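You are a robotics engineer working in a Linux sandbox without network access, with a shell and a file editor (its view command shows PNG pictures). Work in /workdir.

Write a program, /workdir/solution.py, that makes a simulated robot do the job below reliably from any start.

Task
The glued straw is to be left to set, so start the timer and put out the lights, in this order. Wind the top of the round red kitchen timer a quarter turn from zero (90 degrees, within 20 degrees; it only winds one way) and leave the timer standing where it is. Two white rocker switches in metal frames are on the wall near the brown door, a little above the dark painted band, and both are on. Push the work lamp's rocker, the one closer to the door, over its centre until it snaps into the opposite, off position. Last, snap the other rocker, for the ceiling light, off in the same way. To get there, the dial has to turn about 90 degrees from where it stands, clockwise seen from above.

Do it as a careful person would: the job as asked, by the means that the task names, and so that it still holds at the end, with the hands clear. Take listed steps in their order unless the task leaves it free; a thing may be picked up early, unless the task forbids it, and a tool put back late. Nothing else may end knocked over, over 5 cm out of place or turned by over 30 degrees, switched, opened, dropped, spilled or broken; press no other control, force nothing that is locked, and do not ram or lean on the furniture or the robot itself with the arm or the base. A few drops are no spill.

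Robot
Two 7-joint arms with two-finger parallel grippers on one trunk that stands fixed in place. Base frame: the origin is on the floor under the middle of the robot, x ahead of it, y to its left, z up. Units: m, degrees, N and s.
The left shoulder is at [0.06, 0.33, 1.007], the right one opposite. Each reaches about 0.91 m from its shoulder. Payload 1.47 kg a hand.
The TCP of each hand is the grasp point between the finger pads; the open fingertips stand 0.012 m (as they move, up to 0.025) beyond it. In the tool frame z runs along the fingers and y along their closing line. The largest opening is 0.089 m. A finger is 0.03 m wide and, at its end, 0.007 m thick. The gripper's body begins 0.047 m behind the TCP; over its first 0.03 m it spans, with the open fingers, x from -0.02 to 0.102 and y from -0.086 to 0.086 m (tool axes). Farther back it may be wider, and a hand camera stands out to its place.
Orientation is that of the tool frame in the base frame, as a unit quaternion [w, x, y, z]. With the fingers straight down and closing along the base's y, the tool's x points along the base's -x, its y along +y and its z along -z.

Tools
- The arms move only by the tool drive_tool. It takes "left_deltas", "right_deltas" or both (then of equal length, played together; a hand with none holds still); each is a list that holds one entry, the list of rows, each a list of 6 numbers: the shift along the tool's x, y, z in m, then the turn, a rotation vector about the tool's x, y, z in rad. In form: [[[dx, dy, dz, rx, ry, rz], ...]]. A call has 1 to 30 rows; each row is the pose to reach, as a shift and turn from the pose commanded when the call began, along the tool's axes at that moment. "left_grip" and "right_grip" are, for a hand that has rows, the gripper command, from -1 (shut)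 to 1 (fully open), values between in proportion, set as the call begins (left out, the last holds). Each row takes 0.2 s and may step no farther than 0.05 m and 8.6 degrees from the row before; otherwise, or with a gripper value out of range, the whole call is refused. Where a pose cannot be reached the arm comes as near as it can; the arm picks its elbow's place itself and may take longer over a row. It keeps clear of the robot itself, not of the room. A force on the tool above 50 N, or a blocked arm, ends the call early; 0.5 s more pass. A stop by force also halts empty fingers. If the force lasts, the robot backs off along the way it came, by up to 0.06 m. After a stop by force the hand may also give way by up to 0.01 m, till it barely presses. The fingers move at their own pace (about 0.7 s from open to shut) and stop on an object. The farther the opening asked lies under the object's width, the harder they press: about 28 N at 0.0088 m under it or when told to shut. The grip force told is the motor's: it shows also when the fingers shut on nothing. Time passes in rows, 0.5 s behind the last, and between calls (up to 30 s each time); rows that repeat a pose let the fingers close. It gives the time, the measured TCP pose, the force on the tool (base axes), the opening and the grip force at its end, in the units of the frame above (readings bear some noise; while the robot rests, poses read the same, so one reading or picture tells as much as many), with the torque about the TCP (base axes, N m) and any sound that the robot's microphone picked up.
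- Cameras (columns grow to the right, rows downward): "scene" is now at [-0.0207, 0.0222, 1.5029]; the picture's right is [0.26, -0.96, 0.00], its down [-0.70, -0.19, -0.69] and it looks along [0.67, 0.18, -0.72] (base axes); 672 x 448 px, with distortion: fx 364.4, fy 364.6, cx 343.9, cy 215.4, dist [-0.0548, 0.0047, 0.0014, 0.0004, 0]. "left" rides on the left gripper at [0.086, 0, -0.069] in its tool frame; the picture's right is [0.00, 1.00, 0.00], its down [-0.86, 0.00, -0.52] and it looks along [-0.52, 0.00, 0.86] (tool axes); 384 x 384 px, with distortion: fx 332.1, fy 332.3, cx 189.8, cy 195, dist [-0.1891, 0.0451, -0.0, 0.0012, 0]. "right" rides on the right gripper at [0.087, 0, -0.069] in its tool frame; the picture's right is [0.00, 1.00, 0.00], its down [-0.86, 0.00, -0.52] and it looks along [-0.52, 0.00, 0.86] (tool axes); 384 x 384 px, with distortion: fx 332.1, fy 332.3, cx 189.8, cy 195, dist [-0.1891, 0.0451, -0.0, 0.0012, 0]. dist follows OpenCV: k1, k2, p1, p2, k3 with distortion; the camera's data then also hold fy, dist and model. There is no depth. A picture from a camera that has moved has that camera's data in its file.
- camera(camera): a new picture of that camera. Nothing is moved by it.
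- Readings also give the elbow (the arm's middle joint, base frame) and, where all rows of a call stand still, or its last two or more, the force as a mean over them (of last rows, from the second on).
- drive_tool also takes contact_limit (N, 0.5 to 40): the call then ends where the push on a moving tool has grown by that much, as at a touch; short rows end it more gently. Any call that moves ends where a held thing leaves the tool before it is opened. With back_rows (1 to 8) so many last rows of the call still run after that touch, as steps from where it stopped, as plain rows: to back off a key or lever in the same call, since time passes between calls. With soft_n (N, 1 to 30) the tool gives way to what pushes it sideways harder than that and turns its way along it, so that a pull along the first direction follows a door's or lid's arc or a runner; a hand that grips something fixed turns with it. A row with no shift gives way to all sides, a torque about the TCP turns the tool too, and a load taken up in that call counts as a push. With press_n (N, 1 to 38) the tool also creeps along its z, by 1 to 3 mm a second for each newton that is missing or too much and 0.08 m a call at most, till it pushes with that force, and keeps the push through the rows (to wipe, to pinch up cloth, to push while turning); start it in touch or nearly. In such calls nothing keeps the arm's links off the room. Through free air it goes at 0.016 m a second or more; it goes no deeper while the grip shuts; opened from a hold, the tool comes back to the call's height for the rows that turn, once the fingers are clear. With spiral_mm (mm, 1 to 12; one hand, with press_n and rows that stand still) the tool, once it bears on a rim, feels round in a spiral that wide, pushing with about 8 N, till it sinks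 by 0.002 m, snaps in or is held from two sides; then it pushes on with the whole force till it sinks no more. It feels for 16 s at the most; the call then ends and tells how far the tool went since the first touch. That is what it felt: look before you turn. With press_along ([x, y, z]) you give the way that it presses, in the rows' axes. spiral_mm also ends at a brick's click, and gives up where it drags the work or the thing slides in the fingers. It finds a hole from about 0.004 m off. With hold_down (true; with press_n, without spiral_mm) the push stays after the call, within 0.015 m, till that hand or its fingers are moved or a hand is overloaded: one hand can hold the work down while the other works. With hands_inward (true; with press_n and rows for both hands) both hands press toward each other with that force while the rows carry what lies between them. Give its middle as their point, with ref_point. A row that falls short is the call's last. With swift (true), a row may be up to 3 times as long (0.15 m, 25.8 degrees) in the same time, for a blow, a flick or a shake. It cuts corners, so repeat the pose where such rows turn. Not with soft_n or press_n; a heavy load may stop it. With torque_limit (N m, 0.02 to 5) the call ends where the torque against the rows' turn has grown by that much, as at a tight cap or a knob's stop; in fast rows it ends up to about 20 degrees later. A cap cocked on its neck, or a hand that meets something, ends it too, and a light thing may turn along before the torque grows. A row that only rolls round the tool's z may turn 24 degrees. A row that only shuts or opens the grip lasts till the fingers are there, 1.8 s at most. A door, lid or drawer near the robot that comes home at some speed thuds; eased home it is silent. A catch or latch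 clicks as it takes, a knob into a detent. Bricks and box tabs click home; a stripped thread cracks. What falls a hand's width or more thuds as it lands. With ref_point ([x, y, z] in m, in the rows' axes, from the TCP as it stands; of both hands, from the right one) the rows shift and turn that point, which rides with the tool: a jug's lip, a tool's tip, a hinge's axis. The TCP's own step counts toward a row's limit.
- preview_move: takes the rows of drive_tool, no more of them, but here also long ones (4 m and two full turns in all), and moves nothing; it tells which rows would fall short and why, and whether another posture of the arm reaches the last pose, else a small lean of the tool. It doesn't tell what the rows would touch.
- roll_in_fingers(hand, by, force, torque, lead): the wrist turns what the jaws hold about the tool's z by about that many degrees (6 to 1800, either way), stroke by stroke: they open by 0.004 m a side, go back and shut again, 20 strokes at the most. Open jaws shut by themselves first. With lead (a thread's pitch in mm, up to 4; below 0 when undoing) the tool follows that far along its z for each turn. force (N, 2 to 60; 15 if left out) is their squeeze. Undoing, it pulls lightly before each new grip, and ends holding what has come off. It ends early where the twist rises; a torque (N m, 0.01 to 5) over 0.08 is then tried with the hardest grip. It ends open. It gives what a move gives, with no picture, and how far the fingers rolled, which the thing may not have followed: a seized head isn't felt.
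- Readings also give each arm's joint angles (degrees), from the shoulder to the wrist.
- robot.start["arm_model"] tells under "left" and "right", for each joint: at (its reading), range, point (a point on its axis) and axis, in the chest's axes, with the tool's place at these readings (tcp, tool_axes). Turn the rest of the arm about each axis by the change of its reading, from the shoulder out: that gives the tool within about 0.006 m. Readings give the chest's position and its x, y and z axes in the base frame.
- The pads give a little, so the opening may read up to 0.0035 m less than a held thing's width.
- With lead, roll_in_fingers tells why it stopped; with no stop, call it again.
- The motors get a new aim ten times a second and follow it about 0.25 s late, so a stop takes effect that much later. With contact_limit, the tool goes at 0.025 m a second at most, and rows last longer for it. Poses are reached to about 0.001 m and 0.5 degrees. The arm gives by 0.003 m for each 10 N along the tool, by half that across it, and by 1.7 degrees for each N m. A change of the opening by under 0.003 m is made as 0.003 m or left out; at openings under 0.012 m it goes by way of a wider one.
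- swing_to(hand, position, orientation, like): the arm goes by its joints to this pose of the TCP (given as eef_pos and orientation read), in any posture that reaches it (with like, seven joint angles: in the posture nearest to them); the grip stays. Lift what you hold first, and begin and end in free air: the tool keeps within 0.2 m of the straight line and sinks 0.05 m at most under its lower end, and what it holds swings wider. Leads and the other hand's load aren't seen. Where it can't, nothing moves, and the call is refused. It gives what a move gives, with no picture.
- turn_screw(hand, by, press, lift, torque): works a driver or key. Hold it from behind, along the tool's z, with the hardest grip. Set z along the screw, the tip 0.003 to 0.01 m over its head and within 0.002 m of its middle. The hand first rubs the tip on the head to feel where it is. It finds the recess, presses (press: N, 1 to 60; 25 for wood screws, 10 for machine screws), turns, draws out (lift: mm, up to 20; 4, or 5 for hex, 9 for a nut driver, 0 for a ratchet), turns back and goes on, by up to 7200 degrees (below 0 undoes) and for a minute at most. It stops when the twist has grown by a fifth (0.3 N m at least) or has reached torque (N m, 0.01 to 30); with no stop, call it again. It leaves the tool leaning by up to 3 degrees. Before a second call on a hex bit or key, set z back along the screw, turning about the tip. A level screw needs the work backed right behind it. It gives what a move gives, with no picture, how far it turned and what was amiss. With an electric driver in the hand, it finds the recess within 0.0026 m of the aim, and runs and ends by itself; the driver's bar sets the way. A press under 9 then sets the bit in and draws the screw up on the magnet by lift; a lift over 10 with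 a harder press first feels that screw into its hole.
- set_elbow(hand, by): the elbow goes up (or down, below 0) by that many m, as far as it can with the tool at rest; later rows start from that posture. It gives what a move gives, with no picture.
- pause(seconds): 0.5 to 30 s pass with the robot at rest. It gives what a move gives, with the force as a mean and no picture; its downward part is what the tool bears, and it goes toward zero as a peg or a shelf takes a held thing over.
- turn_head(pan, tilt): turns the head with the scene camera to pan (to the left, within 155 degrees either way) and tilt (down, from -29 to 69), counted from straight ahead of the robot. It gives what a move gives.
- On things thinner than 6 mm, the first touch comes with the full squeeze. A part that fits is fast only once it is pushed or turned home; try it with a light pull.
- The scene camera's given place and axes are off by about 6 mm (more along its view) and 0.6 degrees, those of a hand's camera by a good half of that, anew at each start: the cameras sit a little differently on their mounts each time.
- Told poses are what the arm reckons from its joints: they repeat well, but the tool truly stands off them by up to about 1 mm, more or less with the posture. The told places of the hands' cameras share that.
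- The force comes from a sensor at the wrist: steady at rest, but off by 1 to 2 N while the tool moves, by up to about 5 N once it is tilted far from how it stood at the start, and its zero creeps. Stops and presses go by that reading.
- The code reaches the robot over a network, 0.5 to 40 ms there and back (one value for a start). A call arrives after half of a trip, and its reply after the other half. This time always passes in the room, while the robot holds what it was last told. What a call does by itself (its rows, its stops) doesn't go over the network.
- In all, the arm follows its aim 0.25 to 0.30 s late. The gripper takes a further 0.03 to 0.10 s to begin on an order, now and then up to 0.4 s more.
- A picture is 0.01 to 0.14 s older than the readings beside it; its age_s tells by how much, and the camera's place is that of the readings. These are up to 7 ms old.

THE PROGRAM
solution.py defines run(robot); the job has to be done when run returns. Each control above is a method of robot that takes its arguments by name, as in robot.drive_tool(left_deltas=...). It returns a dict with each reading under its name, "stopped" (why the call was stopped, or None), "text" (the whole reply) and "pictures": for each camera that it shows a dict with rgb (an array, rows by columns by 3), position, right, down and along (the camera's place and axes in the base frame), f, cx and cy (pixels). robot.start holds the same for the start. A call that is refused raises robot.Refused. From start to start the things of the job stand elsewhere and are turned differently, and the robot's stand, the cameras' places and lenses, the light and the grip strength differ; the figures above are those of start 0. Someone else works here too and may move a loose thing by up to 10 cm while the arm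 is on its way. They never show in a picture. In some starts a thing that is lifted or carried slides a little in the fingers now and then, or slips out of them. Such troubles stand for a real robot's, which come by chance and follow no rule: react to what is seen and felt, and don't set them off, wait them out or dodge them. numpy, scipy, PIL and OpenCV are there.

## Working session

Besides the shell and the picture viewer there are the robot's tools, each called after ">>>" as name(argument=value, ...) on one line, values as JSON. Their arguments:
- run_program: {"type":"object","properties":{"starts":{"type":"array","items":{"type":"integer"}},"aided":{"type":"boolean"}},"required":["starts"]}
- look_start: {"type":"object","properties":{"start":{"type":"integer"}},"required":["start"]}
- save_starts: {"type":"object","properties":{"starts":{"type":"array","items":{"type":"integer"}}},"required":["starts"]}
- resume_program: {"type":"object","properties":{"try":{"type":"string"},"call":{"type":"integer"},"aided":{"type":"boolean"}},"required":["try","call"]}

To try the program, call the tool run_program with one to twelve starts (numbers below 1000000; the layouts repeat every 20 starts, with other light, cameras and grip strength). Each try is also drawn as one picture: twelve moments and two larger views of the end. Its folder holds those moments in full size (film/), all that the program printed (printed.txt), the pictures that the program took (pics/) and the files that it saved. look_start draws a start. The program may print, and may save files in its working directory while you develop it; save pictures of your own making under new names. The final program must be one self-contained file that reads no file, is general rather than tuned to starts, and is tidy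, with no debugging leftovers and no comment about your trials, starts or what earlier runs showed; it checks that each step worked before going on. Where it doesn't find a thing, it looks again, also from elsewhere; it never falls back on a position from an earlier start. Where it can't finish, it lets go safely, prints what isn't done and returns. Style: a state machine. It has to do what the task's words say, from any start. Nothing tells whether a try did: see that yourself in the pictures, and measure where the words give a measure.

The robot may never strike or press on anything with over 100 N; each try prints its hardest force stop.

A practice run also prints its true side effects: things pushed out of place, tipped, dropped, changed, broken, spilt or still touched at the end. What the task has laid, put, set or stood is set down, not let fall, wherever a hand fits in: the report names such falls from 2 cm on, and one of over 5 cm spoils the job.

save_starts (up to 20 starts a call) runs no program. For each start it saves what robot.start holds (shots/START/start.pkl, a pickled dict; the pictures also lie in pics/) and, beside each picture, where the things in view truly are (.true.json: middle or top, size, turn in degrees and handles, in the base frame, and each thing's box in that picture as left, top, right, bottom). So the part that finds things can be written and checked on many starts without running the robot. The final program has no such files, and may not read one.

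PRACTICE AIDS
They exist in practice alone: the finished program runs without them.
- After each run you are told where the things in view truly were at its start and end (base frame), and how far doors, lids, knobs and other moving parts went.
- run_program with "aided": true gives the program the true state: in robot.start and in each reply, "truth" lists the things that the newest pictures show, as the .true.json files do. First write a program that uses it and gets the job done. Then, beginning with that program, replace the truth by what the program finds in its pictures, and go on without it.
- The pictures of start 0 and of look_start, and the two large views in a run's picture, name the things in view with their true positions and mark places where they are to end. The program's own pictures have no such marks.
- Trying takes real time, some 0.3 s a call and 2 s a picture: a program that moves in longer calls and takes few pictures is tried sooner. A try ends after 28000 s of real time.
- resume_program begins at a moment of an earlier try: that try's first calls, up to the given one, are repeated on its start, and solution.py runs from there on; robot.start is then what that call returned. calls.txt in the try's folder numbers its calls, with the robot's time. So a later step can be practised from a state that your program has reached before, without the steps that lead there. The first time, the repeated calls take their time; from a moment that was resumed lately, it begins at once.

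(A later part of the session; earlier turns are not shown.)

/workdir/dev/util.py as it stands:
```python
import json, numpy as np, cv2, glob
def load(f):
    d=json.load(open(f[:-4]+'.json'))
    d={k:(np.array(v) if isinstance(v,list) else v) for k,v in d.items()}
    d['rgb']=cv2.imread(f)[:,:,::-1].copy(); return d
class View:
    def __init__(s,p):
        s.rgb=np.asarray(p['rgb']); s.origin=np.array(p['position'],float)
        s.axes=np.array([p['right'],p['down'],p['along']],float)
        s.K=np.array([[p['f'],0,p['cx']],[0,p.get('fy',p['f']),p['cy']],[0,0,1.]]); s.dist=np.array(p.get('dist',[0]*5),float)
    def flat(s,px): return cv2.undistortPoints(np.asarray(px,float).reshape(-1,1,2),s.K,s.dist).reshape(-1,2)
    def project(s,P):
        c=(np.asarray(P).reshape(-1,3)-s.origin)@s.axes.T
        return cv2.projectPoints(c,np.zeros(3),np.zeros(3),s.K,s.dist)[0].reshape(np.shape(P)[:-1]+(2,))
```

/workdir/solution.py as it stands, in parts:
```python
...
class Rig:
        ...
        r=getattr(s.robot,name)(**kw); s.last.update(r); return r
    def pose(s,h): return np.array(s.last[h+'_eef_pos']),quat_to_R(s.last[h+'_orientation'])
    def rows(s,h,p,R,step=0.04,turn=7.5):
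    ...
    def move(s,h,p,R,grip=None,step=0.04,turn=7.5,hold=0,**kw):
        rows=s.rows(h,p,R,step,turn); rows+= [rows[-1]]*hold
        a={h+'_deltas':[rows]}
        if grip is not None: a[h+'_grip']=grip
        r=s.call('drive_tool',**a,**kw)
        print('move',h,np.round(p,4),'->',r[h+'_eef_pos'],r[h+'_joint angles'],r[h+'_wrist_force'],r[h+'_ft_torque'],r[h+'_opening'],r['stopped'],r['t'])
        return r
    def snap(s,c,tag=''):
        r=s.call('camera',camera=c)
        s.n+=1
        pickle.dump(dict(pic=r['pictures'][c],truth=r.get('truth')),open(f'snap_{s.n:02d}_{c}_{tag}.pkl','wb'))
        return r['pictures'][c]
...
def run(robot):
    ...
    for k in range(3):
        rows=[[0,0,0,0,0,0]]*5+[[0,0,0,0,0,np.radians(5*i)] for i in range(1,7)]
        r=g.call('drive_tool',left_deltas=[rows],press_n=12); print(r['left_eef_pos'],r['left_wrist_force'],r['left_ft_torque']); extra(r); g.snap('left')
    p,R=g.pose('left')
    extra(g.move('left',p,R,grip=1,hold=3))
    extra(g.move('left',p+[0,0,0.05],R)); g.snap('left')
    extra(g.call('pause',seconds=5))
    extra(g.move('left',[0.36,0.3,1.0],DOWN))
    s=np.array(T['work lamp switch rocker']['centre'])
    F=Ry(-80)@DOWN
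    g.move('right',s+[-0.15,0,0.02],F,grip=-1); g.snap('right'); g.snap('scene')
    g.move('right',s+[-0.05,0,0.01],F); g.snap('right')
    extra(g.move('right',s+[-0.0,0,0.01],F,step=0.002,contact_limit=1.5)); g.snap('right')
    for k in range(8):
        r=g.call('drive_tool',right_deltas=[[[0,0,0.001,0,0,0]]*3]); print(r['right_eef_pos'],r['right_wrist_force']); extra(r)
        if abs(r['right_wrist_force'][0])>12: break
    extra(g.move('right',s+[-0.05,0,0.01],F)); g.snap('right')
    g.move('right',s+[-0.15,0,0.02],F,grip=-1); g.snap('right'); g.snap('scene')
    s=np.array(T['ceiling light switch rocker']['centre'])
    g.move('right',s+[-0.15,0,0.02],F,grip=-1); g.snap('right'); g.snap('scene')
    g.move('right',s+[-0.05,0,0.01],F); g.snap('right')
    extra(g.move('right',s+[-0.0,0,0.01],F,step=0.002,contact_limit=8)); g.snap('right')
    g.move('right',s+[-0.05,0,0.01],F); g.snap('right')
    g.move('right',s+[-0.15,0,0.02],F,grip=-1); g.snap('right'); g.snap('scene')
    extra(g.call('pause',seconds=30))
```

View /workdir/dev/z.png

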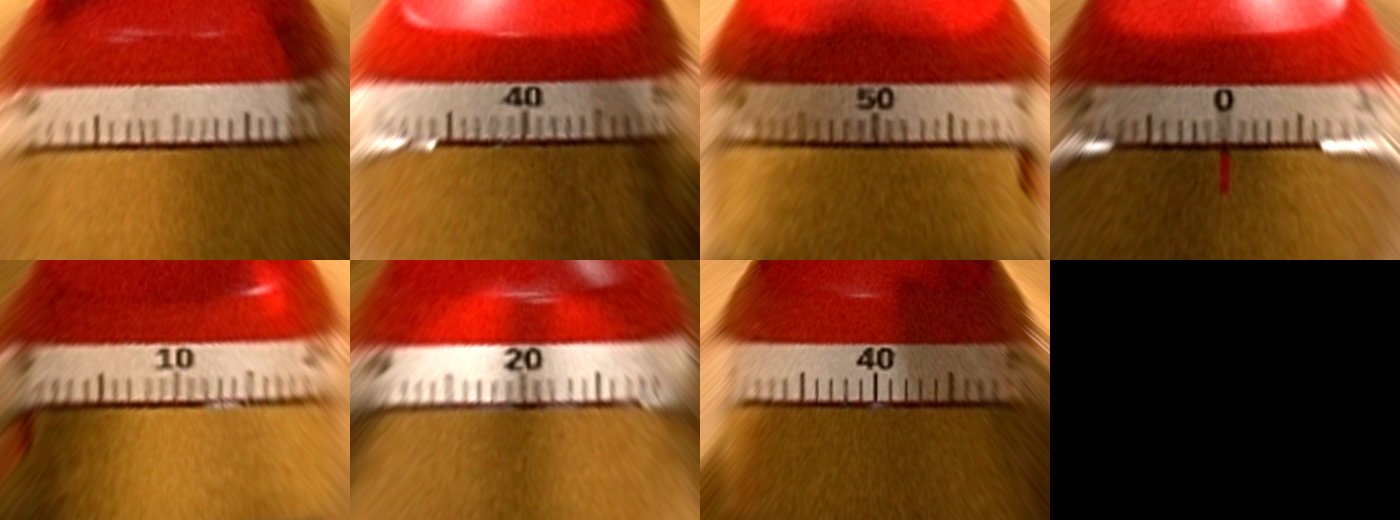

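```bash
cd /workdir; cat > main.py <<'EOF'
"""Wind the kitchen timer a quarter turn, then switch off the work lamp and the ceiling light.

The job is a state machine (class Job): each state is a method that returns the next state.
Lengths are in m, forces in N and angles in degrees, all in the robot's base frame.
"""
from collections import Counter, namedtuple
from dataclasses import dataclass
from enum import Enum, auto
from itertools import combinations

import cv2
import numpy as np
from scipy.optimize import least_squares
from scipy.spatial.transform import Rotation

# The timer. Heights count from the top of its cap.
TIMER_RADIUS = 0.031
CAP_RINGS = ((0.0306, -0.016), (0.0306, -0.0147), (0.0281, -0.008), (0.016, 0.0))
SCALE_HEIGHTS = (-0.0175, -0.0295)
POINTER_HEIGHTS = (-0.0345, -0.0405)
WIND_AIM = 94.0             # a quarter turn, plus what the clockwork runs back till the end
WIND_SLACK = 8.0
WIND_PRESS = 15.0           # holds the timer's base still on what it stands on
GRIP_HEIGHT = -0.003        # of the TCP: the fingertips stay above the base
HOVER_HEIGHT = 0.045
APPROACH_HEIGHT = 0.25

# The switches.
ROCKER_WIDTH, ROCKER_HEIGHT = 0.042, 0.053
ROCKER_LEVER = 0.012        # from the rocker's middle to the middle of the fingertips
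ROCKER_VIEWS = ((0.23, 0.0, -0.02), (0.20, 0.02, -0.04), (0.27, -0.02, 0.0), (0.30, 0.0, -0.05))
PUSH_FORCES = (6.0, 10.0, 14.0)

# The robot. Points of the hand are in the tool frame.
UP = np.array([0.0, 0.0, 1.0])
FINGERS_DOWN = np.diag([-1.0, 1.0, -1.0])
SHUT_TIPS = 0.024
HAND_CAMERA = np.array([0.086, 0.0, -0.069])
HAND_OUTLINE = np.array([(x, side * y, z) for side in (-1, 1) for x, y, z in (
    (-0.015, 0.055, 0.025), (0.015, 0.055, 0.025), (-0.02, 0.086, -0.06), (0.02, 0.086, -0.06),
    (0.115, 0.02, -0.07), (-0.045, 0.03, -0.10), (-0.05, 0.03, -0.28))])
PARK_RADIUS, PARK_HEIGHT = 0.28, 0.93
WALL_MARGIN = 0.025
MAX_ROWS = 30

Pose = namedtuple("Pose", "place axes")
Rocker = namedtuple("Rocker", "centre tilt")     # tilt above 0: the upper half stands out


class Trouble(Exception):
    """The job cannot go on."""


# ---------------------------------------------------------------------------- geometry

def unit(vector):
    return vector / np.linalg.norm(vector, axis=-1, keepdims=True)


def turn(axis, angle):
    return Rotation.from_euler(axis, angle, degrees=True).as_matrix()


def bearing(vector):
    return np.degrees(np.arctan2(vector[1], vector[0]))


def wrap(angle):
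    return (angle + 180.0) % 360.0 - 180.0


def ring(radius, height, bearings):
    angles = np.radians(bearings)
    return np.c_[radius * np.cos(angles), radius * np.sin(angles), np.full(len(angles), height)]


def peak(values, index):
    """The place of the maximum at index, between the samples."""
    before, at, after = values[index - 1:index + 2]
    bend = before - 2 * at + after
    return index + (np.clip(0.5 * (before - after) / bend, -1, 1) if bend < 0 else 0.0)


def delta(start, end):
    """The row that leads from one pose to another."""
    return np.r_[start.axes.T @ (end.place - start.place),
                 Rotation.from_matrix(start.axes.T @ end.axes).as_rotvec()]


class Wall:
    """The upright plane through both rockers."""

    def __init__(self, one, other):
        self.point = (one + other) / 2
        normal = unit(np.cross(other - one, UP))
        self.inward = normal * np.sign(normal @ self.point)
        self.along = np.cross(UP, self.inward)

    def clearance(self, pose):
        """The gap between the wall and a hand at this pose."""
        return ((self.point - pose.place - HAND_OUTLINE @ pose.axes.T) @ self.inward).min()


class View:
    """A picture with its camera's model."""

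    def __init__(self, picture):
        self.rgb = np.asarray(picture["rgb"], np.float32)
        self.origin = np.array(picture["position"], float)
        self.axes = np.array([picture[name] for name in ("right", "down", "along")], float)
        self.focal = picture["f"]
        self.matrix = np.array([[self.focal, 0, picture["cx"]],
                                [0, picture.get("fy", self.focal), picture["cy"]], [0, 0, 1.0]])
        self.dist = np.array(picture.get("dist", np.zeros(5)), float)

    def undistort(self, pixels):
        """Pixels as points of the image plane at distance 1."""
        pixels = np.asarray(pixels, float).reshape(-1, 1, 2)
        return cv2.undistortPoints(pixels, self.matrix, self.dist).reshape(-1, 2)

    def flatten(self, points):
        """Points of the room as points of the image plane at distance 1."""
        local = (points - self.origin) @ self.axes.T
        return local[..., :2] / np.maximum(local[..., 2:], 1e-3)

    def rays(self, flat):
        return np.c_[flat, np.ones(len(flat))] @ self.axes

    def colours(self, grid):
        """The colours seen at a grid of points of the room; black outside the picture."""
        flat = np.clip(self.flatten(grid).reshape(-1, 2), -1.5, 1.5)
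        pixels = cv2.projectPoints(np.c_[flat, np.ones(len(flat))], np.zeros(3), np.zeros(3),
                                   self.matrix, self.dist)[0]
        return sample(self.rgb, pixels.reshape(grid.shape[:2] + (2,)))


def sample(image, pixels):
    return cv2.remap(image, pixels.astype(np.float32), None, cv2.INTER_LINEAR)


def whole_blobs(mask, least_area):
    """The outlines of the mask's blobs that the picture's border does not cut."""
    outlines, tree = cv2.findContours(mask.astype(np.uint8), cv2.RETR_CCOMP, cv2.CHAIN_APPROX_NONE)
    limit = np.array(mask.shape[::-1]) - 1
    return [outline[:, 0] for index, outline in enumerate(outlines)
            if tree[0, index, 3] < 0 and cv2.contourArea(outline) >= least_area
            and outline.min() > 0 and (outline[:, 0] < limit).all()]


# ---------------------------------------------------------------------------- seeing the timer

def redness(rgb):
    """Near 1 for pure red, near 0 for grey, wood and brown."""
    red, green, blue = np.moveaxis(rgb, -1, 0)
    return (red - green - np.maximum(green - blue, 0)) / (red + 10)


def find_timer(view):
    """The top of the timer's cap, from the red outline that fits the cap best, or None."""
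    cap = np.vstack([ring(radius, height, np.arange(0, 360, 6)) for radius, height in CAP_RINGS])
    sides = ring(1, 0, np.arange(0, 360, 10))[:, :2].T
    found = []
    for outline in whole_blobs(redness(cv2.GaussianBlur(view.rgb, (0, 0), 0.8)) > 0.42, 60):
        if cv2.contourArea(outline) < 0.75 * cv2.contourArea(cv2.convexHull(outline)):
            continue
        flat = view.undistort(outline)
        extent = (flat @ sides).max(0) + 0.3 / view.focal
        size = extent.mean()
        guess = view.origin + view.rays(flat).mean(0) * TIMER_RADIUS / size
        fit = least_squares(lambda top: ((view.flatten(top + cap) @ sides).max(0) - extent) / size,
                            guess, loss="cauchy", f_scale=0.02, x_scale=0.01)
        misfit = np.abs(fit.fun).mean()
        if misfit < 0.05 and 0.1 < fit.x[2] < 1.2 and np.hypot(*fit.x[:2]) < 1.2:
            found.append((misfit, fit.x))
    return min(found, key=lambda item: item[0])[1] if found else None


def timer_side(view, top, heights, bearings):
    """A strip of the timer's side, rolled out flat."""
    return view.colours(np.array([top + ring(TIMER_RADIUS, height, bearings)
                                  for height in np.linspace(*heights, 24)]))


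def find_pointer(view, top):
    """The bearing of the red mark on the timer's base, or None if it does not face the camera."""
    bearings = bearing(view.origin - top) + np.arange(-50, 50.1, 0.5)
    profile = redness(timer_side(view, top, POINTER_HEIGHTS, bearings).mean(0))
    profile = cv2.GaussianBlur(profile[None], (0, 0), 2)[0]
    flank = 16
    ridge = profile[flank:-flank] - np.maximum(profile[:-2 * flank], profile[2 * flank:])
    return bearings[flank + ridge.argmax()] if ridge.max() > 0.2 else None


def scale_marks(view, top, facing):
    """The pattern of the dial's scale round a bearing, two columns to a degree."""
    grey = timer_side(view, top, SCALE_HEIGHTS, facing + np.arange(-50, 50.1, 0.5)).mean(2) + 5
    return np.clip(grey / cv2.GaussianBlur(grey, (41, 1), 8) - 1, -0.4, 0.2)


def scale_shift(before, after):
    """How far the scale moved anticlockwise between two patterns, or None if they differ."""
    width = before.shape[1]
    shifts = np.arange(-30, 101)
    match = np.array([np.corrcoef(before[:, max(0, -shift):width - max(0, shift)].ravel(),
                                  after[:, max(0, shift):width - max(0, -shift)].ravel())[0, 1]
                      for shift in shifts])
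    # The ticks repeat, so a long shift has to match clearly better than a short one.
    best = 1 + np.argmax((match - 0.002 * np.abs(shifts))[1:-1])
    return (shifts[0] + peak(match, best)) / 2 if match[best] > 0.5 else None


# ---------------------------------------------------------------------------- seeing the switches

def edge_line(view, grey, start, end):
    """The line of the image plane along which a clockwise outline's side falls to dark."""
    outward = unit(np.array([end[1] - start[1], start[0] - end[0]]))
    spots = start + np.linspace(0.15, 0.85, 15)[:, None] * (end - start)
    steps = np.arange(-4, 4.1, 0.5)
    profiles = sample(grey, spots[:, None] + steps[:, None] * outward)
    falls = profiles[:, :-2] - profiles[:, 2:]
    offsets = [steps[1] + 0.5 * peak(fall, 1 + fall[1:-1].argmax()) for fall in falls]
    points = view.undistort(spots + np.outer(offsets, outward)) * view.focal
    dx, dy, x, y = cv2.fitLine(points.astype(np.float32), cv2.DIST_HUBER, 0.3, 0.01, 0.001).ravel()
    return np.array([dy, -dx, (dx * y - dy * x) / view.focal])


def bright_quads(view):
    """The corners, in the image plane, of four-sided patches with a darker rim all round."""
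    grey = cv2.GaussianBlur(view.rgb.mean(2), (0, 0), 0.9)
    seen = []
    for level in np.geomspace(6, 245, 40):
        for outline in whole_blobs(grey > level, 80):
            hull = cv2.convexHull(outline)
            quad = cv2.approxPolyDP(hull, 0.04 * cv2.arcLength(hull, True), True)[:, 0]
            full = cv2.contourArea(hull)
            if len(quad) != 4 or cv2.contourArea(outline) < 0.88 * full \
                    or cv2.contourArea(quad) < 0.78 * full:
                continue
            box = np.r_[outline.min(0), outline.max(0)]
            if any(np.abs(box - other).max() <= 1 for other in seen):
                continue
            seen.append(box)
            lines = np.array([edge_line(view, grey, quad[k - 1], quad[k]) for k in range(4)])
            corners = np.cross(lines, np.roll(lines, -1, 0))
            if np.abs(corners[:, 2]).min() > 0.3:
                yield corners[:, :2] / corners[:, 2:]


def fit_rocker(view, corners):
    """The rocker that looks like these corners, and how many pixels it misses them by."""
    rays = view.rays(corners)
    sight = unit(rays.mean(0))
    left = unit(np.cross(UP, sight))
    corners = corners[np.argsort(np.arctan2(rays @ np.cross(sight, left), rays @ left))]
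    face = np.array([(0, -1, -1), (0, 1, -1), (0, 1, 1), (0, -1, 1)]) \
        * (0, ROCKER_WIDTH / 2, ROCKER_HEIGHT / 2)

    def misses(values):
        points = values[:3] + face @ turn("ZY", (values[3], -values[4])).T
        return np.r_[(view.flatten(points) - corners).ravel() * view.focal, values[4] / 30]

    area = max(cv2.contourArea(corners.astype(np.float32)), 1e-6)
    guess = view.origin + rays.mean(0) * np.sqrt(ROCKER_WIDTH * ROCKER_HEIGHT / area)
    fit = least_squares(misses, np.r_[guess, bearing(sight), 0.0], method="lm",
                        x_scale=(0.01, 0.01, 0.01, 10, 10))
    return Rocker(fit.x[:3], fit.x[4]), np.sqrt(np.mean(fit.fun[:-1] ** 2))


def find_rockers(view):
    """All that has a rocker's shape and stands upright, the best fit first."""
    rockers = []
    fits = [fit_rocker(view, corners) for corners in bright_quads(view)]
    for rocker, misfit in sorted(fits, key=lambda item: item[1]):
        sight = unit(rocker.centre - view.origin)
        known = any(np.linalg.norm(np.cross(other.centre - view.origin, sight)) < ROCKER_WIDTH / 2
                    for other in rockers)
        if misfit < 1.0 and abs(rocker.tilt) < 20 and not known:
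            rockers.append(rocker)
    return rockers


def find_switch_pair(view):
    """The rough middles of two rockers side by side, seen from above, or None."""
    near = [rocker.centre for rocker in find_rockers(view)
            if np.hypot(*rocker.centre[:2]) < 1.4 and 0.6 < rocker.centre[2] < view.origin[2] - 0.1]
    for one, other in combinations(near, 2):
        drop = (one[2] + other[2]) / 2 - view.origin[2]
        pair = [view.origin + ray * drop / ray[2] for ray in (one - view.origin, other - view.origin)]
        if abs(one[2] - other[2]) < 0.06 and 0.07 < np.linalg.norm(pair[0] - pair[1]) < 0.4:
            return pair
    return None


def find_door(view, wall):
    """The point of the wall nearest to the switches where it is brown from top to bottom."""
    spots = wall.point + np.outer(sorted(np.arange(-1.2, 1.2, 0.02), key=abs), wall.along)
    grid = spots + np.linspace(-0.5, 0.1, 25)[:, None, None] * UP
    hue, saturation, value = cv2.split(cv2.cvtColor(view.colours(grid), cv2.COLOR_RGB2HSV))
    brown = (hue < 45) & (saturation > 0.42) & (value > 12)
    columns = np.flatnonzero(brown.mean(0) > 0.5)
    return spots[columns[2]] if len(columns) > 4 else None


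# ---------------------------------------------------------------------------- the robot

class Body:
    """The robot's controls, with its latest readings."""

    def __init__(self, robot):
        self.robot = robot
        self.readings = dict(robot.start)

    def call(self, control, **arguments):
        try:
            reply = getattr(self.robot, control)(**arguments)
        except self.robot.Refused as refusal:
            raise Trouble(f"{control} was refused: {refusal}") from refusal
        self.readings.update(reply)
        return reply

    def look(self, camera):
        return View(self.call("camera", camera=camera)["pictures"][camera])

    def look_round(self, tilt):
        """Views of the head's camera, ahead first and then ever farther to the sides."""
        for pan in (0, -30, 30, -65, 65):
            self.call("turn_head", pan=pan, tilt=tilt)
            yield self.look("scene")


class Arm:
    def __init__(self, body, name):
        self.body = body
        self.name = name
        self.side = 1 if name == "left" else -1
        self.shoulder = np.add(body.readings["chest position"],
                               body.readings["arm_model"][name]["point"][0])

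    def reading(self, what):
        return self.body.readings[f"{self.name}_{what}"]

    @property
    def pose(self):
        quaternion = np.roll(self.reading("orientation"), -1)
        return Pose(np.array(self.reading("eef_pos")), Rotation.from_quat(quaternion).as_matrix())

    def look(self):
        return self.body.look(self.name)

    def drive(self, rows, control="drive_tool", **options):
        rows = np.asarray(rows, float).tolist()
        return self.body.call(control, **{f"{self.name}_deltas": [rows]}, **options)

    def grip(self, command):
        self.drive(np.zeros((2, 6)), **{f"{self.name}_grip": command})

    def reaches(self, *poses):
        reply = self.drive([delta(self.pose, pose) for pose in poses], "preview_move")
        return "fall short" not in reply["text"]

    def is_at(self, pose, slack):
        row = delta(self.pose, pose)
        return np.linalg.norm(row[:3]) < slack and np.linalg.norm(row[3:]) < 10 * slack

    def move(self, pose, slack=0.003):
        """Go through free air in a straight line, starting and ending gently."""
        for _ in range(3):
            if self.is_at(pose, slack):
                return
            row = delta(self.pose, pose)
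            steps = max(np.linalg.norm(row[:3]) / 0.03, np.degrees(np.linalg.norm(row[3:])) / 5.3)
            part = min(1.0, (MAX_ROWS - 3) / steps)
            ease = (1 - np.cos(np.linspace(0, np.pi, int(steps * part) + 3)[1:])) / 2
            reply = self.drive(np.outer(np.r_[ease, 1] * part, row))
            if reply["stopped"]:
                raise Trouble(f"the {self.name} arm was {reply['stopped']}")
        if not self.is_at(pose, 3 * slack):
            raise Trouble(f"the {self.name} arm does not reach {pose.place.round(3)}")

    def shift(self, offset):
        self.move(Pose(self.pose.place + offset, self.pose.axes), slack=0.01)

    def feel(self, pose, force, step=0.002):
        """Creep toward a pose till the hand meets this force."""
        row = delta(self.pose, pose)
        count = int(np.clip(np.linalg.norm(row[:3]) / step, 2, MAX_ROWS))
        return self.drive(np.outer(np.arange(1, count + 1) / count, row), contact_limit=force)


# ---------------------------------------------------------------------------- the job

@dataclass
class Switch:
    name: str
    centre: np.ndarray
    proud_half: float = 0.0     # 1 if the upper half stands out while it is on, -1 if the lower
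    brightness: float = 0.0     # of the picture just before the first push
    clicked: bool = False
    off: bool = False


class State(Enum):
    LOWER_HANDS = auto()
    FIND_SWITCHES = auto()
    MEASURE_SWITCHES = auto()
    FIND_TIMER = auto()
    APPROACH_TIMER = auto()
    INSPECT_TIMER = auto()
    GRIP_DIAL = auto()
    WIND_DIAL = auto()
    CHECK_DIAL = auto()
    PUSH_ROCKER = auto()
    CHECK_ROCKER = auto()
    WITHDRAW = auto()
    GIVE_UP = auto()
    END = auto()


class Job:
    def __init__(self, robot):
        self.body = Body(robot)
        self.arms = [Arm(self.body, "left"), Arm(self.body, "right")]
        self.arm = None             # the arm at work; the other one is parked
        self.attempts = Counter()
        self.wall = None
        self.switches = []          # in the order in which they are to go off
        self.top = None             # of the timer, as the working hand's camera sees it
        self.camera_error = None    # what that camera adds to a place, in the tool frame
        self.yaw = 0.0              # of the working hand over the timer, not wrapped
        self.pointer = None         # bearing of the mark on the timer's base
        self.wound = 0.0
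        self.timer_set = False

    def run(self):
        state = State.LOWER_HANDS
        while state is not State.END:
            try:
                state = getattr(self, state.name.lower())()
            except Trouble as trouble:
                print(f"Trouble in {state.name}: {trouble}.")
                state = State.END if state is State.GIVE_UP else State.GIVE_UP
        self.report()

    def report(self):
        off = [switch.name for switch in self.switches if switch.off]
        left = [] if self.timer_set else ["winding the timer a quarter turn"]
        left += [f"switching off the {name}" for name in ("work lamp", "ceiling light")
                 if name not in off]
        print(f"Not done: {', '.join(left)}." if left else "The job is done.")

    def attempt(self, what, most):
        """Count a try at something and tell how many went before it."""
        self.attempts[what] += 1
        if self.attempts[what] > most:
            raise Trouble(f"could not {what} in {most} tries")
        return self.attempts[what] - 1

    # ------------------------------------------------------------------------ sharing the room

    def park(self, arm):
        """Bring a hand before its own shoulder, as far out as the wall allows."""
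        spots = ring(PARK_RADIUS, PARK_HEIGHT, -arm.side * np.arange(0, 51, 10))
        poses = [Pose(arm.shoulder * (1, 1, 0) + spot, FINGERS_DOWN) for spot in spots]
        arm.move(max(poses, key=lambda pose: min(self.wall.clearance(pose), 0.09)), slack=0.02)

    def employ(self, arm):
        """Make this the working arm, with the other one out of its way."""
        if arm is not self.arm:
            self.park(next(other for other in self.arms if other is not arm))
            self.arm = arm

    def arms_nearest(self, point):
        return sorted(self.arms, key=lambda arm: np.linalg.norm(arm.shoulder - point))

    # ------------------------------------------------------------------------ at the switches

    def view_pose(self, switch, axes, view):
        back, aside, above = view
        camera = switch.centre - back * self.wall.inward + aside * self.wall.along + above * UP
        return Pose(camera - axes @ HAND_CAMERA, axes)

    def push_pose(self, switch, axes, depth):
        tips = switch.centre + switch.proud_half * ROCKER_LEVER * UP + depth * self.wall.inward
        return Pose(tips - SHUT_TIPS * axes[:, 2], axes)

    def face(self, switch):
        """Pick an arm and tool axes that reach a switch, as square to the wall as can be."""
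        square = bearing(self.wall.inward)
        for most_lean, dip in ((12, 15), (20, 5), (20, 15), (0, 15)):
            for arm in self.arms_nearest(self.wall.point - 0.35 * self.wall.inward):
                if self.arm is None:
                    self.employ(arm)
                lean = wrap(bearing(switch.centre - arm.shoulder) - square)
                axes = turn("ZY", (square + np.clip(lean, -most_lean, most_lean), dip - 90))
                axes = axes @ FINGERS_DOWN
                poses = [self.view_pose(switch, axes, ROCKER_VIEWS[0])]
                if switch.proud_half:
                    poses.append(self.push_pose(switch, axes, 0.02))
                if arm.reaches(*poses):
                    self.employ(arm)
                    return axes
        raise Trouble(f"no arm reaches the {switch.name}'s switch")

    def rocker_sightings(self, switch, axes):
        """Look at a rocker from one place after another: each view, and the rocker or None."""
        for place in ROCKER_VIEWS:
            pose = self.view_pose(switch, axes, place)
            if self.arm.reaches(pose):
                self.arm.move(pose, slack=0.006)
                view = self.arm.look()
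                near = [rocker for rocker in find_rockers(view) if 2.5 < abs(rocker.tilt) < 13
                        and np.linalg.norm(rocker.centre - switch.centre) < 0.12
                        and abs((rocker.centre - switch.centre) @ self.wall.along) < 0.06]
                yield view, near[0] if near else None

    def next_switch(self):
        return next((switch for switch in self.switches if not switch.off), None)

    # ------------------------------------------------------------------------ at the timer

    def over_timer(self, yaw, height=HOVER_HEIGHT, back=0.0):
        axes = turn("z", yaw) @ FINGERS_DOWN
        return Pose(self.top + height * UP + back * axes[:, 0], axes)

    def sweep(self, start, end, height=HOVER_HEIGHT):
        yaws = np.linspace(start, end, int(abs(end - start) / 15) + 2)
        return [self.over_timer(yaw, height) for yaw in yaws]

    def is_free(self, poses):
        return min(map(self.wall.clearance, poses)) > WALL_MARGIN and self.arm.reaches(*poses)

    def swivel(self, yaw, back=0.0):
        """Turn the hovering hand to a yaw, the long way round if need be. False if it is barred."""
        while True:
            step = self.yaw + np.clip(yaw - self.yaw, -120, 120)
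            last = abs(step - yaw) < 0.01
            goal = self.over_timer(step, back=back if last else 0.0)
            if not self.is_free(self.sweep(self.yaw, step)[1:] + [goal]):
                return False
            self.arm.move(goal)
            self.yaw = step
            if last:
                return True

    def timer_sightings(self, yaws):
        """Look at the timer's side from each yaw that is free: the view, and the top or None."""
        for yaw in yaws:
            if self.swivel(yaw, back=0.03) or self.swivel(yaw):
                view = self.arm.look()
                yield view, find_timer(view)

    def plan_stroke(self):
        """The first yaw and the angle of the longest winding stroke that there is room for."""
        missing = WIND_AIM - self.wound
        middles = sorted(self.arm.side * np.arange(-50, 151, 10),
                         key=lambda middle: abs(middle - 40 * self.arm.side))
        for angle in missing / np.array([1, 2, 3, 5]):
            for middle in middles:
                first = middle + angle / 2
                if self.is_free(self.sweep(first, first - angle, GRIP_HEIGHT)) and self.swivel(first):
                    return first, angle
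        raise Trouble("there is no room to turn the dial")

    def read_scale(self):
        """The timer's top as seen from between the open fingers, and its scale; or two Nones."""
        view = self.arm.look()
        top = find_timer(view)
        if top is None:
            return None, None
        return top, scale_marks(view, top, bearing(self.arm.pose.axes[:, 0]))

    def is_ticking(self):
        """Whether the scale creeps back, as it does only while the timer is wound."""
        before = self.read_scale()[1]
        self.body.call("pause", seconds=10)
        after = self.read_scale()[1]
        return before is not None and after is not None and (scale_shift(before, after) or 0) > 0.4

    def leave_timer(self):
        self.arm.shift((self.top[2] + HOVER_HEIGHT - self.arm.pose.place[2]) * UP)
        self.swivel(np.clip(self.yaw, -60, 60))
        self.arm.shift((APPROACH_HEIGHT - HOVER_HEIGHT) * UP)

    # ------------------------------------------------------------------------ the states

    def lower_hands(self):
        """Straight down, the hands leave the head's view without nearing the unmeasured wall."""
        for arm in self.arms:
            arm.move(Pose(np.r_[arm.pose.place[:2], PARK_HEIGHT], FINGERS_DOWN), slack=0.03)
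        return State.FIND_SWITCHES

    def find_switches(self):
        tilts = (30, 45, 15)
        pair = None
        for view in self.body.look_round(tilts[self.attempt("find the switches and the door", 3)]):
            pair = pair or find_switch_pair(view)
            if pair:
                self.wall = Wall(*pair)
                door = find_door(view, self.wall)
                if door is not None:
                    near, far = sorted(pair, key=lambda centre: np.linalg.norm(centre - door))
                    self.switches = [Switch("work lamp", near), Switch("ceiling light", far)]
                    return State.MEASURE_SWITCHES
        return State.FIND_SWITCHES

    def measure_switches(self):
        """See both rockers from near by while the lights are on; that also fixes the wall."""
        for switch in self.switches:
            sightings = self.rocker_sightings(switch, self.face(switch))
            rocker = next((rocker for _, rocker in sightings if rocker), None)
            if rocker is None:
                self.park(self.arm)
                return State.FIND_SWITCHES
            error = rocker.centre - switch.centre
            for other in self.switches:
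                if not other.proud_half:
                    other.centre = other.centre + error
            switch.proud_half = np.sign(rocker.tilt)
        self.wall = Wall(*(switch.centre for switch in self.switches))
        self.park(self.arm)
        return State.FIND_TIMER

    def find_timer(self):
        self.attempt("find the timer", 5)
        for view in self.body.look_round(55):
            self.top = find_timer(view)
            if self.top is not None:
                return State.APPROACH_TIMER
        for arm in self.arms:
            self.park(arm)
            self.top = find_timer(arm.look())
            if self.top is not None:
                return State.APPROACH_TIMER
        return State.FIND_TIMER

    def approach_timer(self):
        """Come down over the timer in stages, following it with the hand's camera."""
        self.employ(self.arms_nearest(self.top)[0])
        self.arm.grip(1)
        self.yaw = self.arm.side * np.clip(self.arm.side * bearing(self.wall.inward), -50, 90)
        for height in (APPROACH_HEIGHT, 0.11):
            pose = self.over_timer(self.yaw, height, back=0.2 * height)
            too_near = max(0.0, 2 * WALL_MARGIN - self.wall.clearance(pose))
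            self.arm.move(Pose(pose.place - too_near * self.wall.inward, pose.axes), slack=0.02)
            top = find_timer(self.arm.look())
            if top is None:
                self.arm.shift((APPROACH_HEIGHT - height) * UP)
                return State.FIND_TIMER
            self.top = top
        return State.INSPECT_TIMER

    def inspect_timer(self):
        """Look round the timer for its base's mark. The views also give its true axis,
        since the camera's error turns with the hand and the timer does not."""
        self.attempt("get hold of the dial", 8)
        self.pointer = None
        tops, equations = [], []
        for view, top in self.timer_sightings(self.arm.side * np.array([0, 60, 120, 180, 240, 300, -60, -30, 30, -15, 15])):
            if top is None:
                self.leave_timer()
                return State.FIND_TIMER
            if np.linalg.norm(top - self.top) > 0.03:
                self.leave_timer()
                self.top = top
                return State.APPROACH_TIMER
            tops.append(top)
            equations.append(np.c_[np.eye(3), self.arm.pose.axes[:, :2]])
            if self.pointer is None:
                self.pointer = find_pointer(view, top)
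            if len(tops) >= (6 if self.pointer is None else 3):
                break
        if not tops:
            raise Trouble("there is no room for the hand over the timer")
        # The last two equations keep the error small where the views hardly differ.
        matrix = np.vstack(equations + [0.05 * np.eye(5)[3:]])
        seen = np.r_[np.ravel(tops), 0, 0]
        solution = np.linalg.lstsq(matrix, seen, rcond=None)[0]
        if np.abs(matrix @ solution - seen).max() > 0.004:
            self.top = tops[-1]
            return State.INSPECT_TIMER
        self.top, self.camera_error = solution[:3], np.r_[solution[3:], 0]
        return State.GRIP_DIAL

    def grip_dial(self):
        """Feel the cap's height with the shut fingers, then take the dial from above."""
        yaw, self.stroke = self.plan_stroke()
        hover = self.over_timer(yaw)
        self.arm.grip(-1)
        touched = self.arm.feel(self.over_timer(yaw, SHUT_TIPS - 0.02), 3.0)["stopped"]
        height = self.arm.pose.place[2] - SHUT_TIPS - self.top[2] + GRIP_HEIGHT
        self.arm.move(hover)
        self.arm.grip(1)
        if not touched:
            return State.INSPECT_TIMER
        if not self.arm.feel(self.over_timer(yaw, height), 4.0, step=0.004)["stopped"]:
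            top, self.marks = self.read_scale()
            place, axes = self.arm.pose
            if top is not None and np.hypot(*(top - axes @ self.camera_error - place)[:2]) < 0.005:
                self.arm.grip(-1)
                if abs(self.arm.reading("opening") - 2 * TIMER_RADIUS) < 0.006:
                    return State.WIND_DIAL
                self.arm.grip(1)
        self.arm.move(hover)
        return State.INSPECT_TIMER

    def wind_dial(self):
        """Turn clockwise while pressing down, let go, and see whether the scale came along."""
        start = self.arm.pose
        shares = np.r_[np.zeros(6), np.linspace(0, 1, int(self.stroke / 5) + 2), 1, 1]
        self.arm.drive(np.outer(shares, (0, 0, 0, 0, 0, np.radians(self.stroke))),
                       press_n=WIND_PRESS)
        self.arm.grip(1)
        turned = np.degrees(delta(start, self.arm.pose)[5])
        self.yaw -= turned
        marks = self.read_scale()[1]
        slip = None if marks is None else scale_shift(self.marks, marks)
        self.wound += turned - (slip or 0.0)
        self.arm.move(self.over_timer(self.yaw))
        return State.CHECK_DIAL

    def check_dial(self):
        """What the base turned along does not count as wound."""
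        pointer = None
        if self.pointer is not None:
            side = self.arm.side
            yaws = side * ((side * (self.pointer - 180 - np.array([0, 30, -30, 80])) + 50) % 360 - 50)
            sightings = (find_pointer(view, top) for view, top in self.timer_sightings(yaws)
                         if top is not None)
            pointer = next((found for found in sightings if found is not None), None)
        if pointer is not None:
            self.wound -= wrap(self.pointer - pointer)
            self.pointer = pointer
        if self.wound < WIND_AIM - WIND_SLACK:
            self.attempt("wind the dial far enough", 8)
            return State.GRIP_DIAL
        if pointer is None and not self.is_ticking():
            raise Trouble("the timer is not seen to run")
        self.timer_set = True
        print(f"The timer is wound by {self.wound:.0f} degrees.")
        self.leave_timer()
        self.park(self.arm)
        return State.PUSH_ROCKER

    def push_rocker(self):
        """Push the half that stands out; on a rocker that is off already, that changes nothing."""
        switch = self.next_switch()
        tries = self.attempt(f"switch off the {switch.name}", len(PUSH_FORCES))
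        axes = self.face(switch)
        self.arm.grip(-1)
        view, rocker = next(self.rocker_sightings(switch, axes))
        if rocker:
            switch.centre = rocker.centre
        if not tries:
            switch.brightness = view.rgb.mean()
        ready = self.push_pose(switch, axes, -0.025)
        self.arm.move(ready, slack=0.002)
        reply = self.arm.feel(self.push_pose(switch, axes, 0.02), PUSH_FORCES[tries], step=0.0015)
        switch.clicked |= "click" in reply["text"]
        self.arm.move(ready, slack=0.01)
        return State.CHECK_ROCKER

    def check_rocker(self):
        """The rocker must be seen to lean the other way; unseen, a click and less light will do."""
        switch = self.next_switch()
        darker = False
        for view, rocker in self.rocker_sightings(switch, self.arm.pose.axes):
            darker |= view.rgb.mean() < 0.85 * switch.brightness
            if rocker:
                switch.off = np.sign(rocker.tilt) != switch.proud_half
                break
        else:
            switch.off = switch.clicked and darker
        if switch.off:
            print(f"The {switch.name} is off.")
        return State.PUSH_ROCKER if self.next_switch() else State.WITHDRAW

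    def withdraw(self):
        self.park(self.arm)
        return State.END

    def give_up(self):
        """Let go and draw the working hand back along its fingers."""
        if self.arm:
            if self.arm.reading("opening") > 0.01:
                self.arm.grip(1)
            self.arm.shift(-0.06 * self.arm.pose.axes[:, 2])
        return State.END


def run(robot):
    Job(robot).run()
EOF
cat > dev/log_tail.py <<'EOF'


# ---- development logger (not part of the final program)
def _install():
    import functools
    np.set_printoptions(precision=4, suppress=True, linewidth=200)
    G=globals()
    def wrapf(name):
        f=G[name]
        def g(*a,**k):
            r=f(*a,**k); print('    ',name,r); return r
        G[name]=g
    for n in ['locate_timer','find_timer','find_pointer','scale_shift','find_rockers','find_switch_pair','find_door']:
        if n in G: wrapf(n)
    for st in State:
        if st is State.END: continue
        def mk(f,st):
            def g(self):
                print('==',st.name,self.body.readings['t']); return f(self)
            return g
        setattr(Job,st.name.lower(),mk(getattr(Job,st.name.lower()),st))
    oc=Body.call; last={}
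    def call(self,control,**a):
        r=oc(self,control,**a)
        h='left' if 'left_deltas' in a else 'right'
        if control=='drive_tool':
            print('  ',h[0],len(a[h+'_deltas'][0]),{k:v for k,v in a.items() if 'deltas' not in k} or '',r[h+'_eef_pos'],[round(x) for x in r[h+'_joint angles']],r[h+'_wrist_force'],r[h+'_ft_torque'][2],r[h+'_opening'],(r['stopped'] or '')[:70],[l for l in r['text'].split('\n') if not l.startswith(('t:','left_','right_','chest','head p','stopped','left joints','right joints'))] or '',r['t'])
        elif control=='preview_move' and 'every row' not in r['text']: print('   PREVIEW',r['text'][:250])
        for t in r.get('truth') or []:
            v=(t['centre'],round(t.get('now',t.get('yaw',0))/2)*2)
            if last.get(t['name'])!=v: last[t['name']]=v; print('       TRUE',t['name'],t['centre'],t.get('now',t.get('yaw')))
        return r
    Body.call=call
_install()
_run=run
def run(robot):
    _run(robot); print(' '*1500)
EOF
cat main.py dev/log_tail.py > solution.py
cat > dev/t1.py <<'EOF'
import sys,time; sys.path[:0]=['dev','.']
from util import load
import main as M, numpy as np, glob, pickle, json
np.set_printoptions(precision=4,suppress=True,linewidth=200)
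for f in sorted(glob.glob('runs/00[23]*/pics/*.png')):
    if '/000_' in f: continue
    v=M.View(load(f)); t=time.time()
    if 'left' in f:
        top=M.find_timer(v); print(f,top,None if top is None else M.find_pointer(v,top))
    elif 'right' in f: print(f,[(r.centre,round(r.tilt,1)) for r in M.find_rockers(v)],round(time.time()-t,2))
    else:
        p=M.find_switch_pair(v); print(f,p,p and M.find_door(v,M.Wall(*p)),round(time.time()-t,2))
for i in range(20):
    d=pickle.load(open(f'shots/{i}/start.pkl','rb')); T=json.load(open(f'shots/{i}/pics/000_scene.true.json'))['things']
    o=[]
    for c in ['scene','left','right']:
        t=M.find_timer(M.View(d['pictures'][c])); o.append(None if t is None else (t-T[0]['centre']).round(3))
    v=M.View(d['pictures']['scene']);p=M.find_switch_pair(v)
    print(i,*o,p and (np.mean(p,0)-np.mean([T[1]['centre'],T[2]['centre']],0),M.bearing(M.Wall(*p).inward)))
EOF
python3 dev/t1.py
```

```text
runs/002_start0/pics/003_left.png [0.4442 0.0645 0.5214] None
runs/002_start0/pics/004_scene.png [array([ 0.599 , -0.0432,  1.1638]), array([0.5978, 0.0988, 1.1638])] [ 0.6016 -0.3522  1.1638] 0.04
runs/002_start0/pics/006_scene.png [array([0.5933, 0.0969, 1.1672]), array([ 0.5951, -0.0442,  1.1672])] [ 0.5972 -0.2137  1.1672] 0.04
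runs/002_start0/pics/008_left.png [0.4439 0.0659 0.5214] None
runs/002_start0/pics/010_left.png [0.444  0.0663 0.5211] None
runs/002_start0/pics/014_left.png [0.4444 0.0664 0.5217] None
runs/002_start0/pics/015_scene.png [array([0.5952, 0.0972, 1.1662]), array([ 0.5968, -0.0444,  1.1662])] [ 0.598  -0.1536  1.1662] 0.03
runs/002_start0/pics/019_right.png [(array([ 0.6272, -0.0555,  1.1407]), np.float64(9.9))] 0.02
runs/002_start0/pics/020_scene.png [array([0.5924, 0.0968, 1.1679]), array([ 0.594 , -0.0441,  1.1679])] [ 0.5987 -0.4736  1.1679] 0.05
runs/002_start0/pics/022_right.png [(array([ 0.6339, -0.0562,  1.1414]), np.float64(8.7))] 0.02
runs/002_start0/pics/023_scene.png None None 0.04
runs/002_start0/pics/025_right.png [(array([ 0.6349, -0.056 ,  1.1422]), np.float64(8.4))] 0.02
runs/002_start0/pics/026_scene.png None None 0.05
runs/003_start0/pics/005_left.png [0.4448 0.067  0.5206] None
runs/003_start0/pics/007_left.png [0.4427 0.071  0.5213] None
runs/003_start0/pics/009_left.png [0.4386 0.0716 0.521 ] None
runs/003_start0/pics/012_left.png [0.4364 0.068  0.5215] -0.11724770090082941
runs/003_start0/pics/014_left.png [0.4375 0.0636 0.5211] None
runs/003_start0/pics/016_left.png [0.4418 0.0635 0.5214] None
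runs/003_start0/pics/022_left.png [0.4429 0.0711 0.5208] None
runs/003_start0/pics/024_left.png None None
runs/003_start0/pics/028_left.png None None
runs/003_start0/pics/030_left.png None None
runs/003_start0/pics/033_left.png None None
runs/003_start0/pics/036_left.png [0.4439 0.0636 0.5213] None
runs/003_start0/pics/042_right.png [(array([ 0.6281, -0.0552,  1.1411]), np.float64(7.2))] 0.02
runs/003_start0/pics/043_scene.png [array([ 0.6033, -0.0434,  1.1639]), array([0.5977, 0.099 , 1.1639])] None 0.06
runs/003_start0/pics/045_right.png [] 0.01
runs/003_start0/pics/047_right.png [] 0.02
runs/003_start0/pics/056_right.png [] 0.01
runs/003_start0/pics/058_right.png [(array([ 0.6295, -0.0559,  1.1427]), np.float64(-5.6))] 0.03
runs/003_start0/pics/059_scene.png [array([ 0.6011, -0.0433,  1.1623]), array([0.6008, 0.0994, 1.1623])] None 0.06
runs/003_start0/pics/061_right.png [(array([0.6284, 0.0941, 1.141 ]), np.float64(9.2))] 0.02
runs/003_start0/pics/062_scene.png [array([ 0.6019, -0.0435,  1.1625]), array([0.6004, 0.0992, 1.1625])] None 0.11
runs/003_start0/pics/064_right.png [] 0.01
runs/003_start0/pics/066_right.png [] 0.01
runs/003_start0/pics/069_right.png [] 0.01
runs/003_start0/pics/071_right.png [] 0.03
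runs/003_start0/pics/072_scene.png [array([0.6008, 0.099 , 1.1614]), array([ 0.6022, -0.0437,  1.1614])] None 0.05
0 [-0.003  0.002  0.015] [ 0.007 -0.007  0.   ] [ 0.003 -0.002 -0.004] None
1 [ 0.027 -0.013 -0.009] [ 0.001 -0.008  0.004] [-0.004  0.004  0.001] None
2 [ 0.009  0.002 -0.026] [ 0.002 -0.01   0.005] [ 0.009 -0.001 -0.022] None
3 [ 0.005 -0.014 -0.002] [ 0.007 -0.011 -0.01 ] [ 0.019 -0.005 -0.015] None
4 [0.009 0.007 0.002] [-0.    -0.007  0.003] [0.012 0.006 0.005] None
5 [ 0.017 -0.001  0.021] [ 0.008 -0.002 -0.007] [-0.003 -0.007  0.009] None
6 [ 0.016  0.012 -0.014] [ 0.005 -0.004  0.013] [0.003 0.008 0.003] None
7 [0.009 0.004 0.007] [ 0.005 -0.004 -0.023] [ 0.006 -0.003 -0.012] (array([-0.0398,  0.0035,  0.0257]), np.float64(-1.0216507331396618))
8 [-0.004 -0.002  0.015] [ 0.007 -0.007 -0.005] [-0.006  0.011 -0.   ] (array([-0.0375, -0.0053,  0.0193]), np.float64(-0.5760651348988098))
9 [-0.    -0.007  0.018] [ 0.008 -0.009 -0.005] [-0.001 -0.005  0.016] None
10 [0.017 0.012 0.012] [ 0.003  0.002 -0.019] [ 0.001  0.006 -0.005] (array([-0.0357,  0.0036,  0.0335]), np.float64(-1.1351522395247862))
11 [ 0.009 -0.011 -0.002] [ 0.01   0.004 -0.005] [-0.003  0.007 -0.005] None
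12 [ 0.034 -0.002 -0.017] [ 0.007 -0.009 -0.014] [ 0.013 -0.006 -0.001] None
13 [ 0.    0.01 -0.  ] [-0.001 -0.002  0.026] None None
14 [0.004 0.002 0.01 ] [ 0.006 -0.01   0.006] [ 0.004  0.002 -0.   ] None
15 [ 0.007 -0.003  0.015] [ 0.006 -0.002  0.002] None (array([-0.065 ,  0.0144,  0.0472]), np.float64(-44.12554788770081))
16 [ 0.005 -0.013  0.008] [ 0.002 -0.005 -0.   ] [0.002 0.003 0.006] None
17 [-0.001  0.005  0.002] [ 0.005 -0.002 -0.009] [-0.002 -0.002  0.015] None
18 [-0.003  0.018  0.02 ] [-0.003 -0.001  0.017] [ 0.    -0.002 -0.005] None
19 [ 0.005 -0.005  0.004] [ 0.007 -0.006 -0.   ] [ 0.007  0.004 -0.008] (array([-0.0607, -0.001 ,  0.0352]), np.float64(-0.33137316599767996))
```

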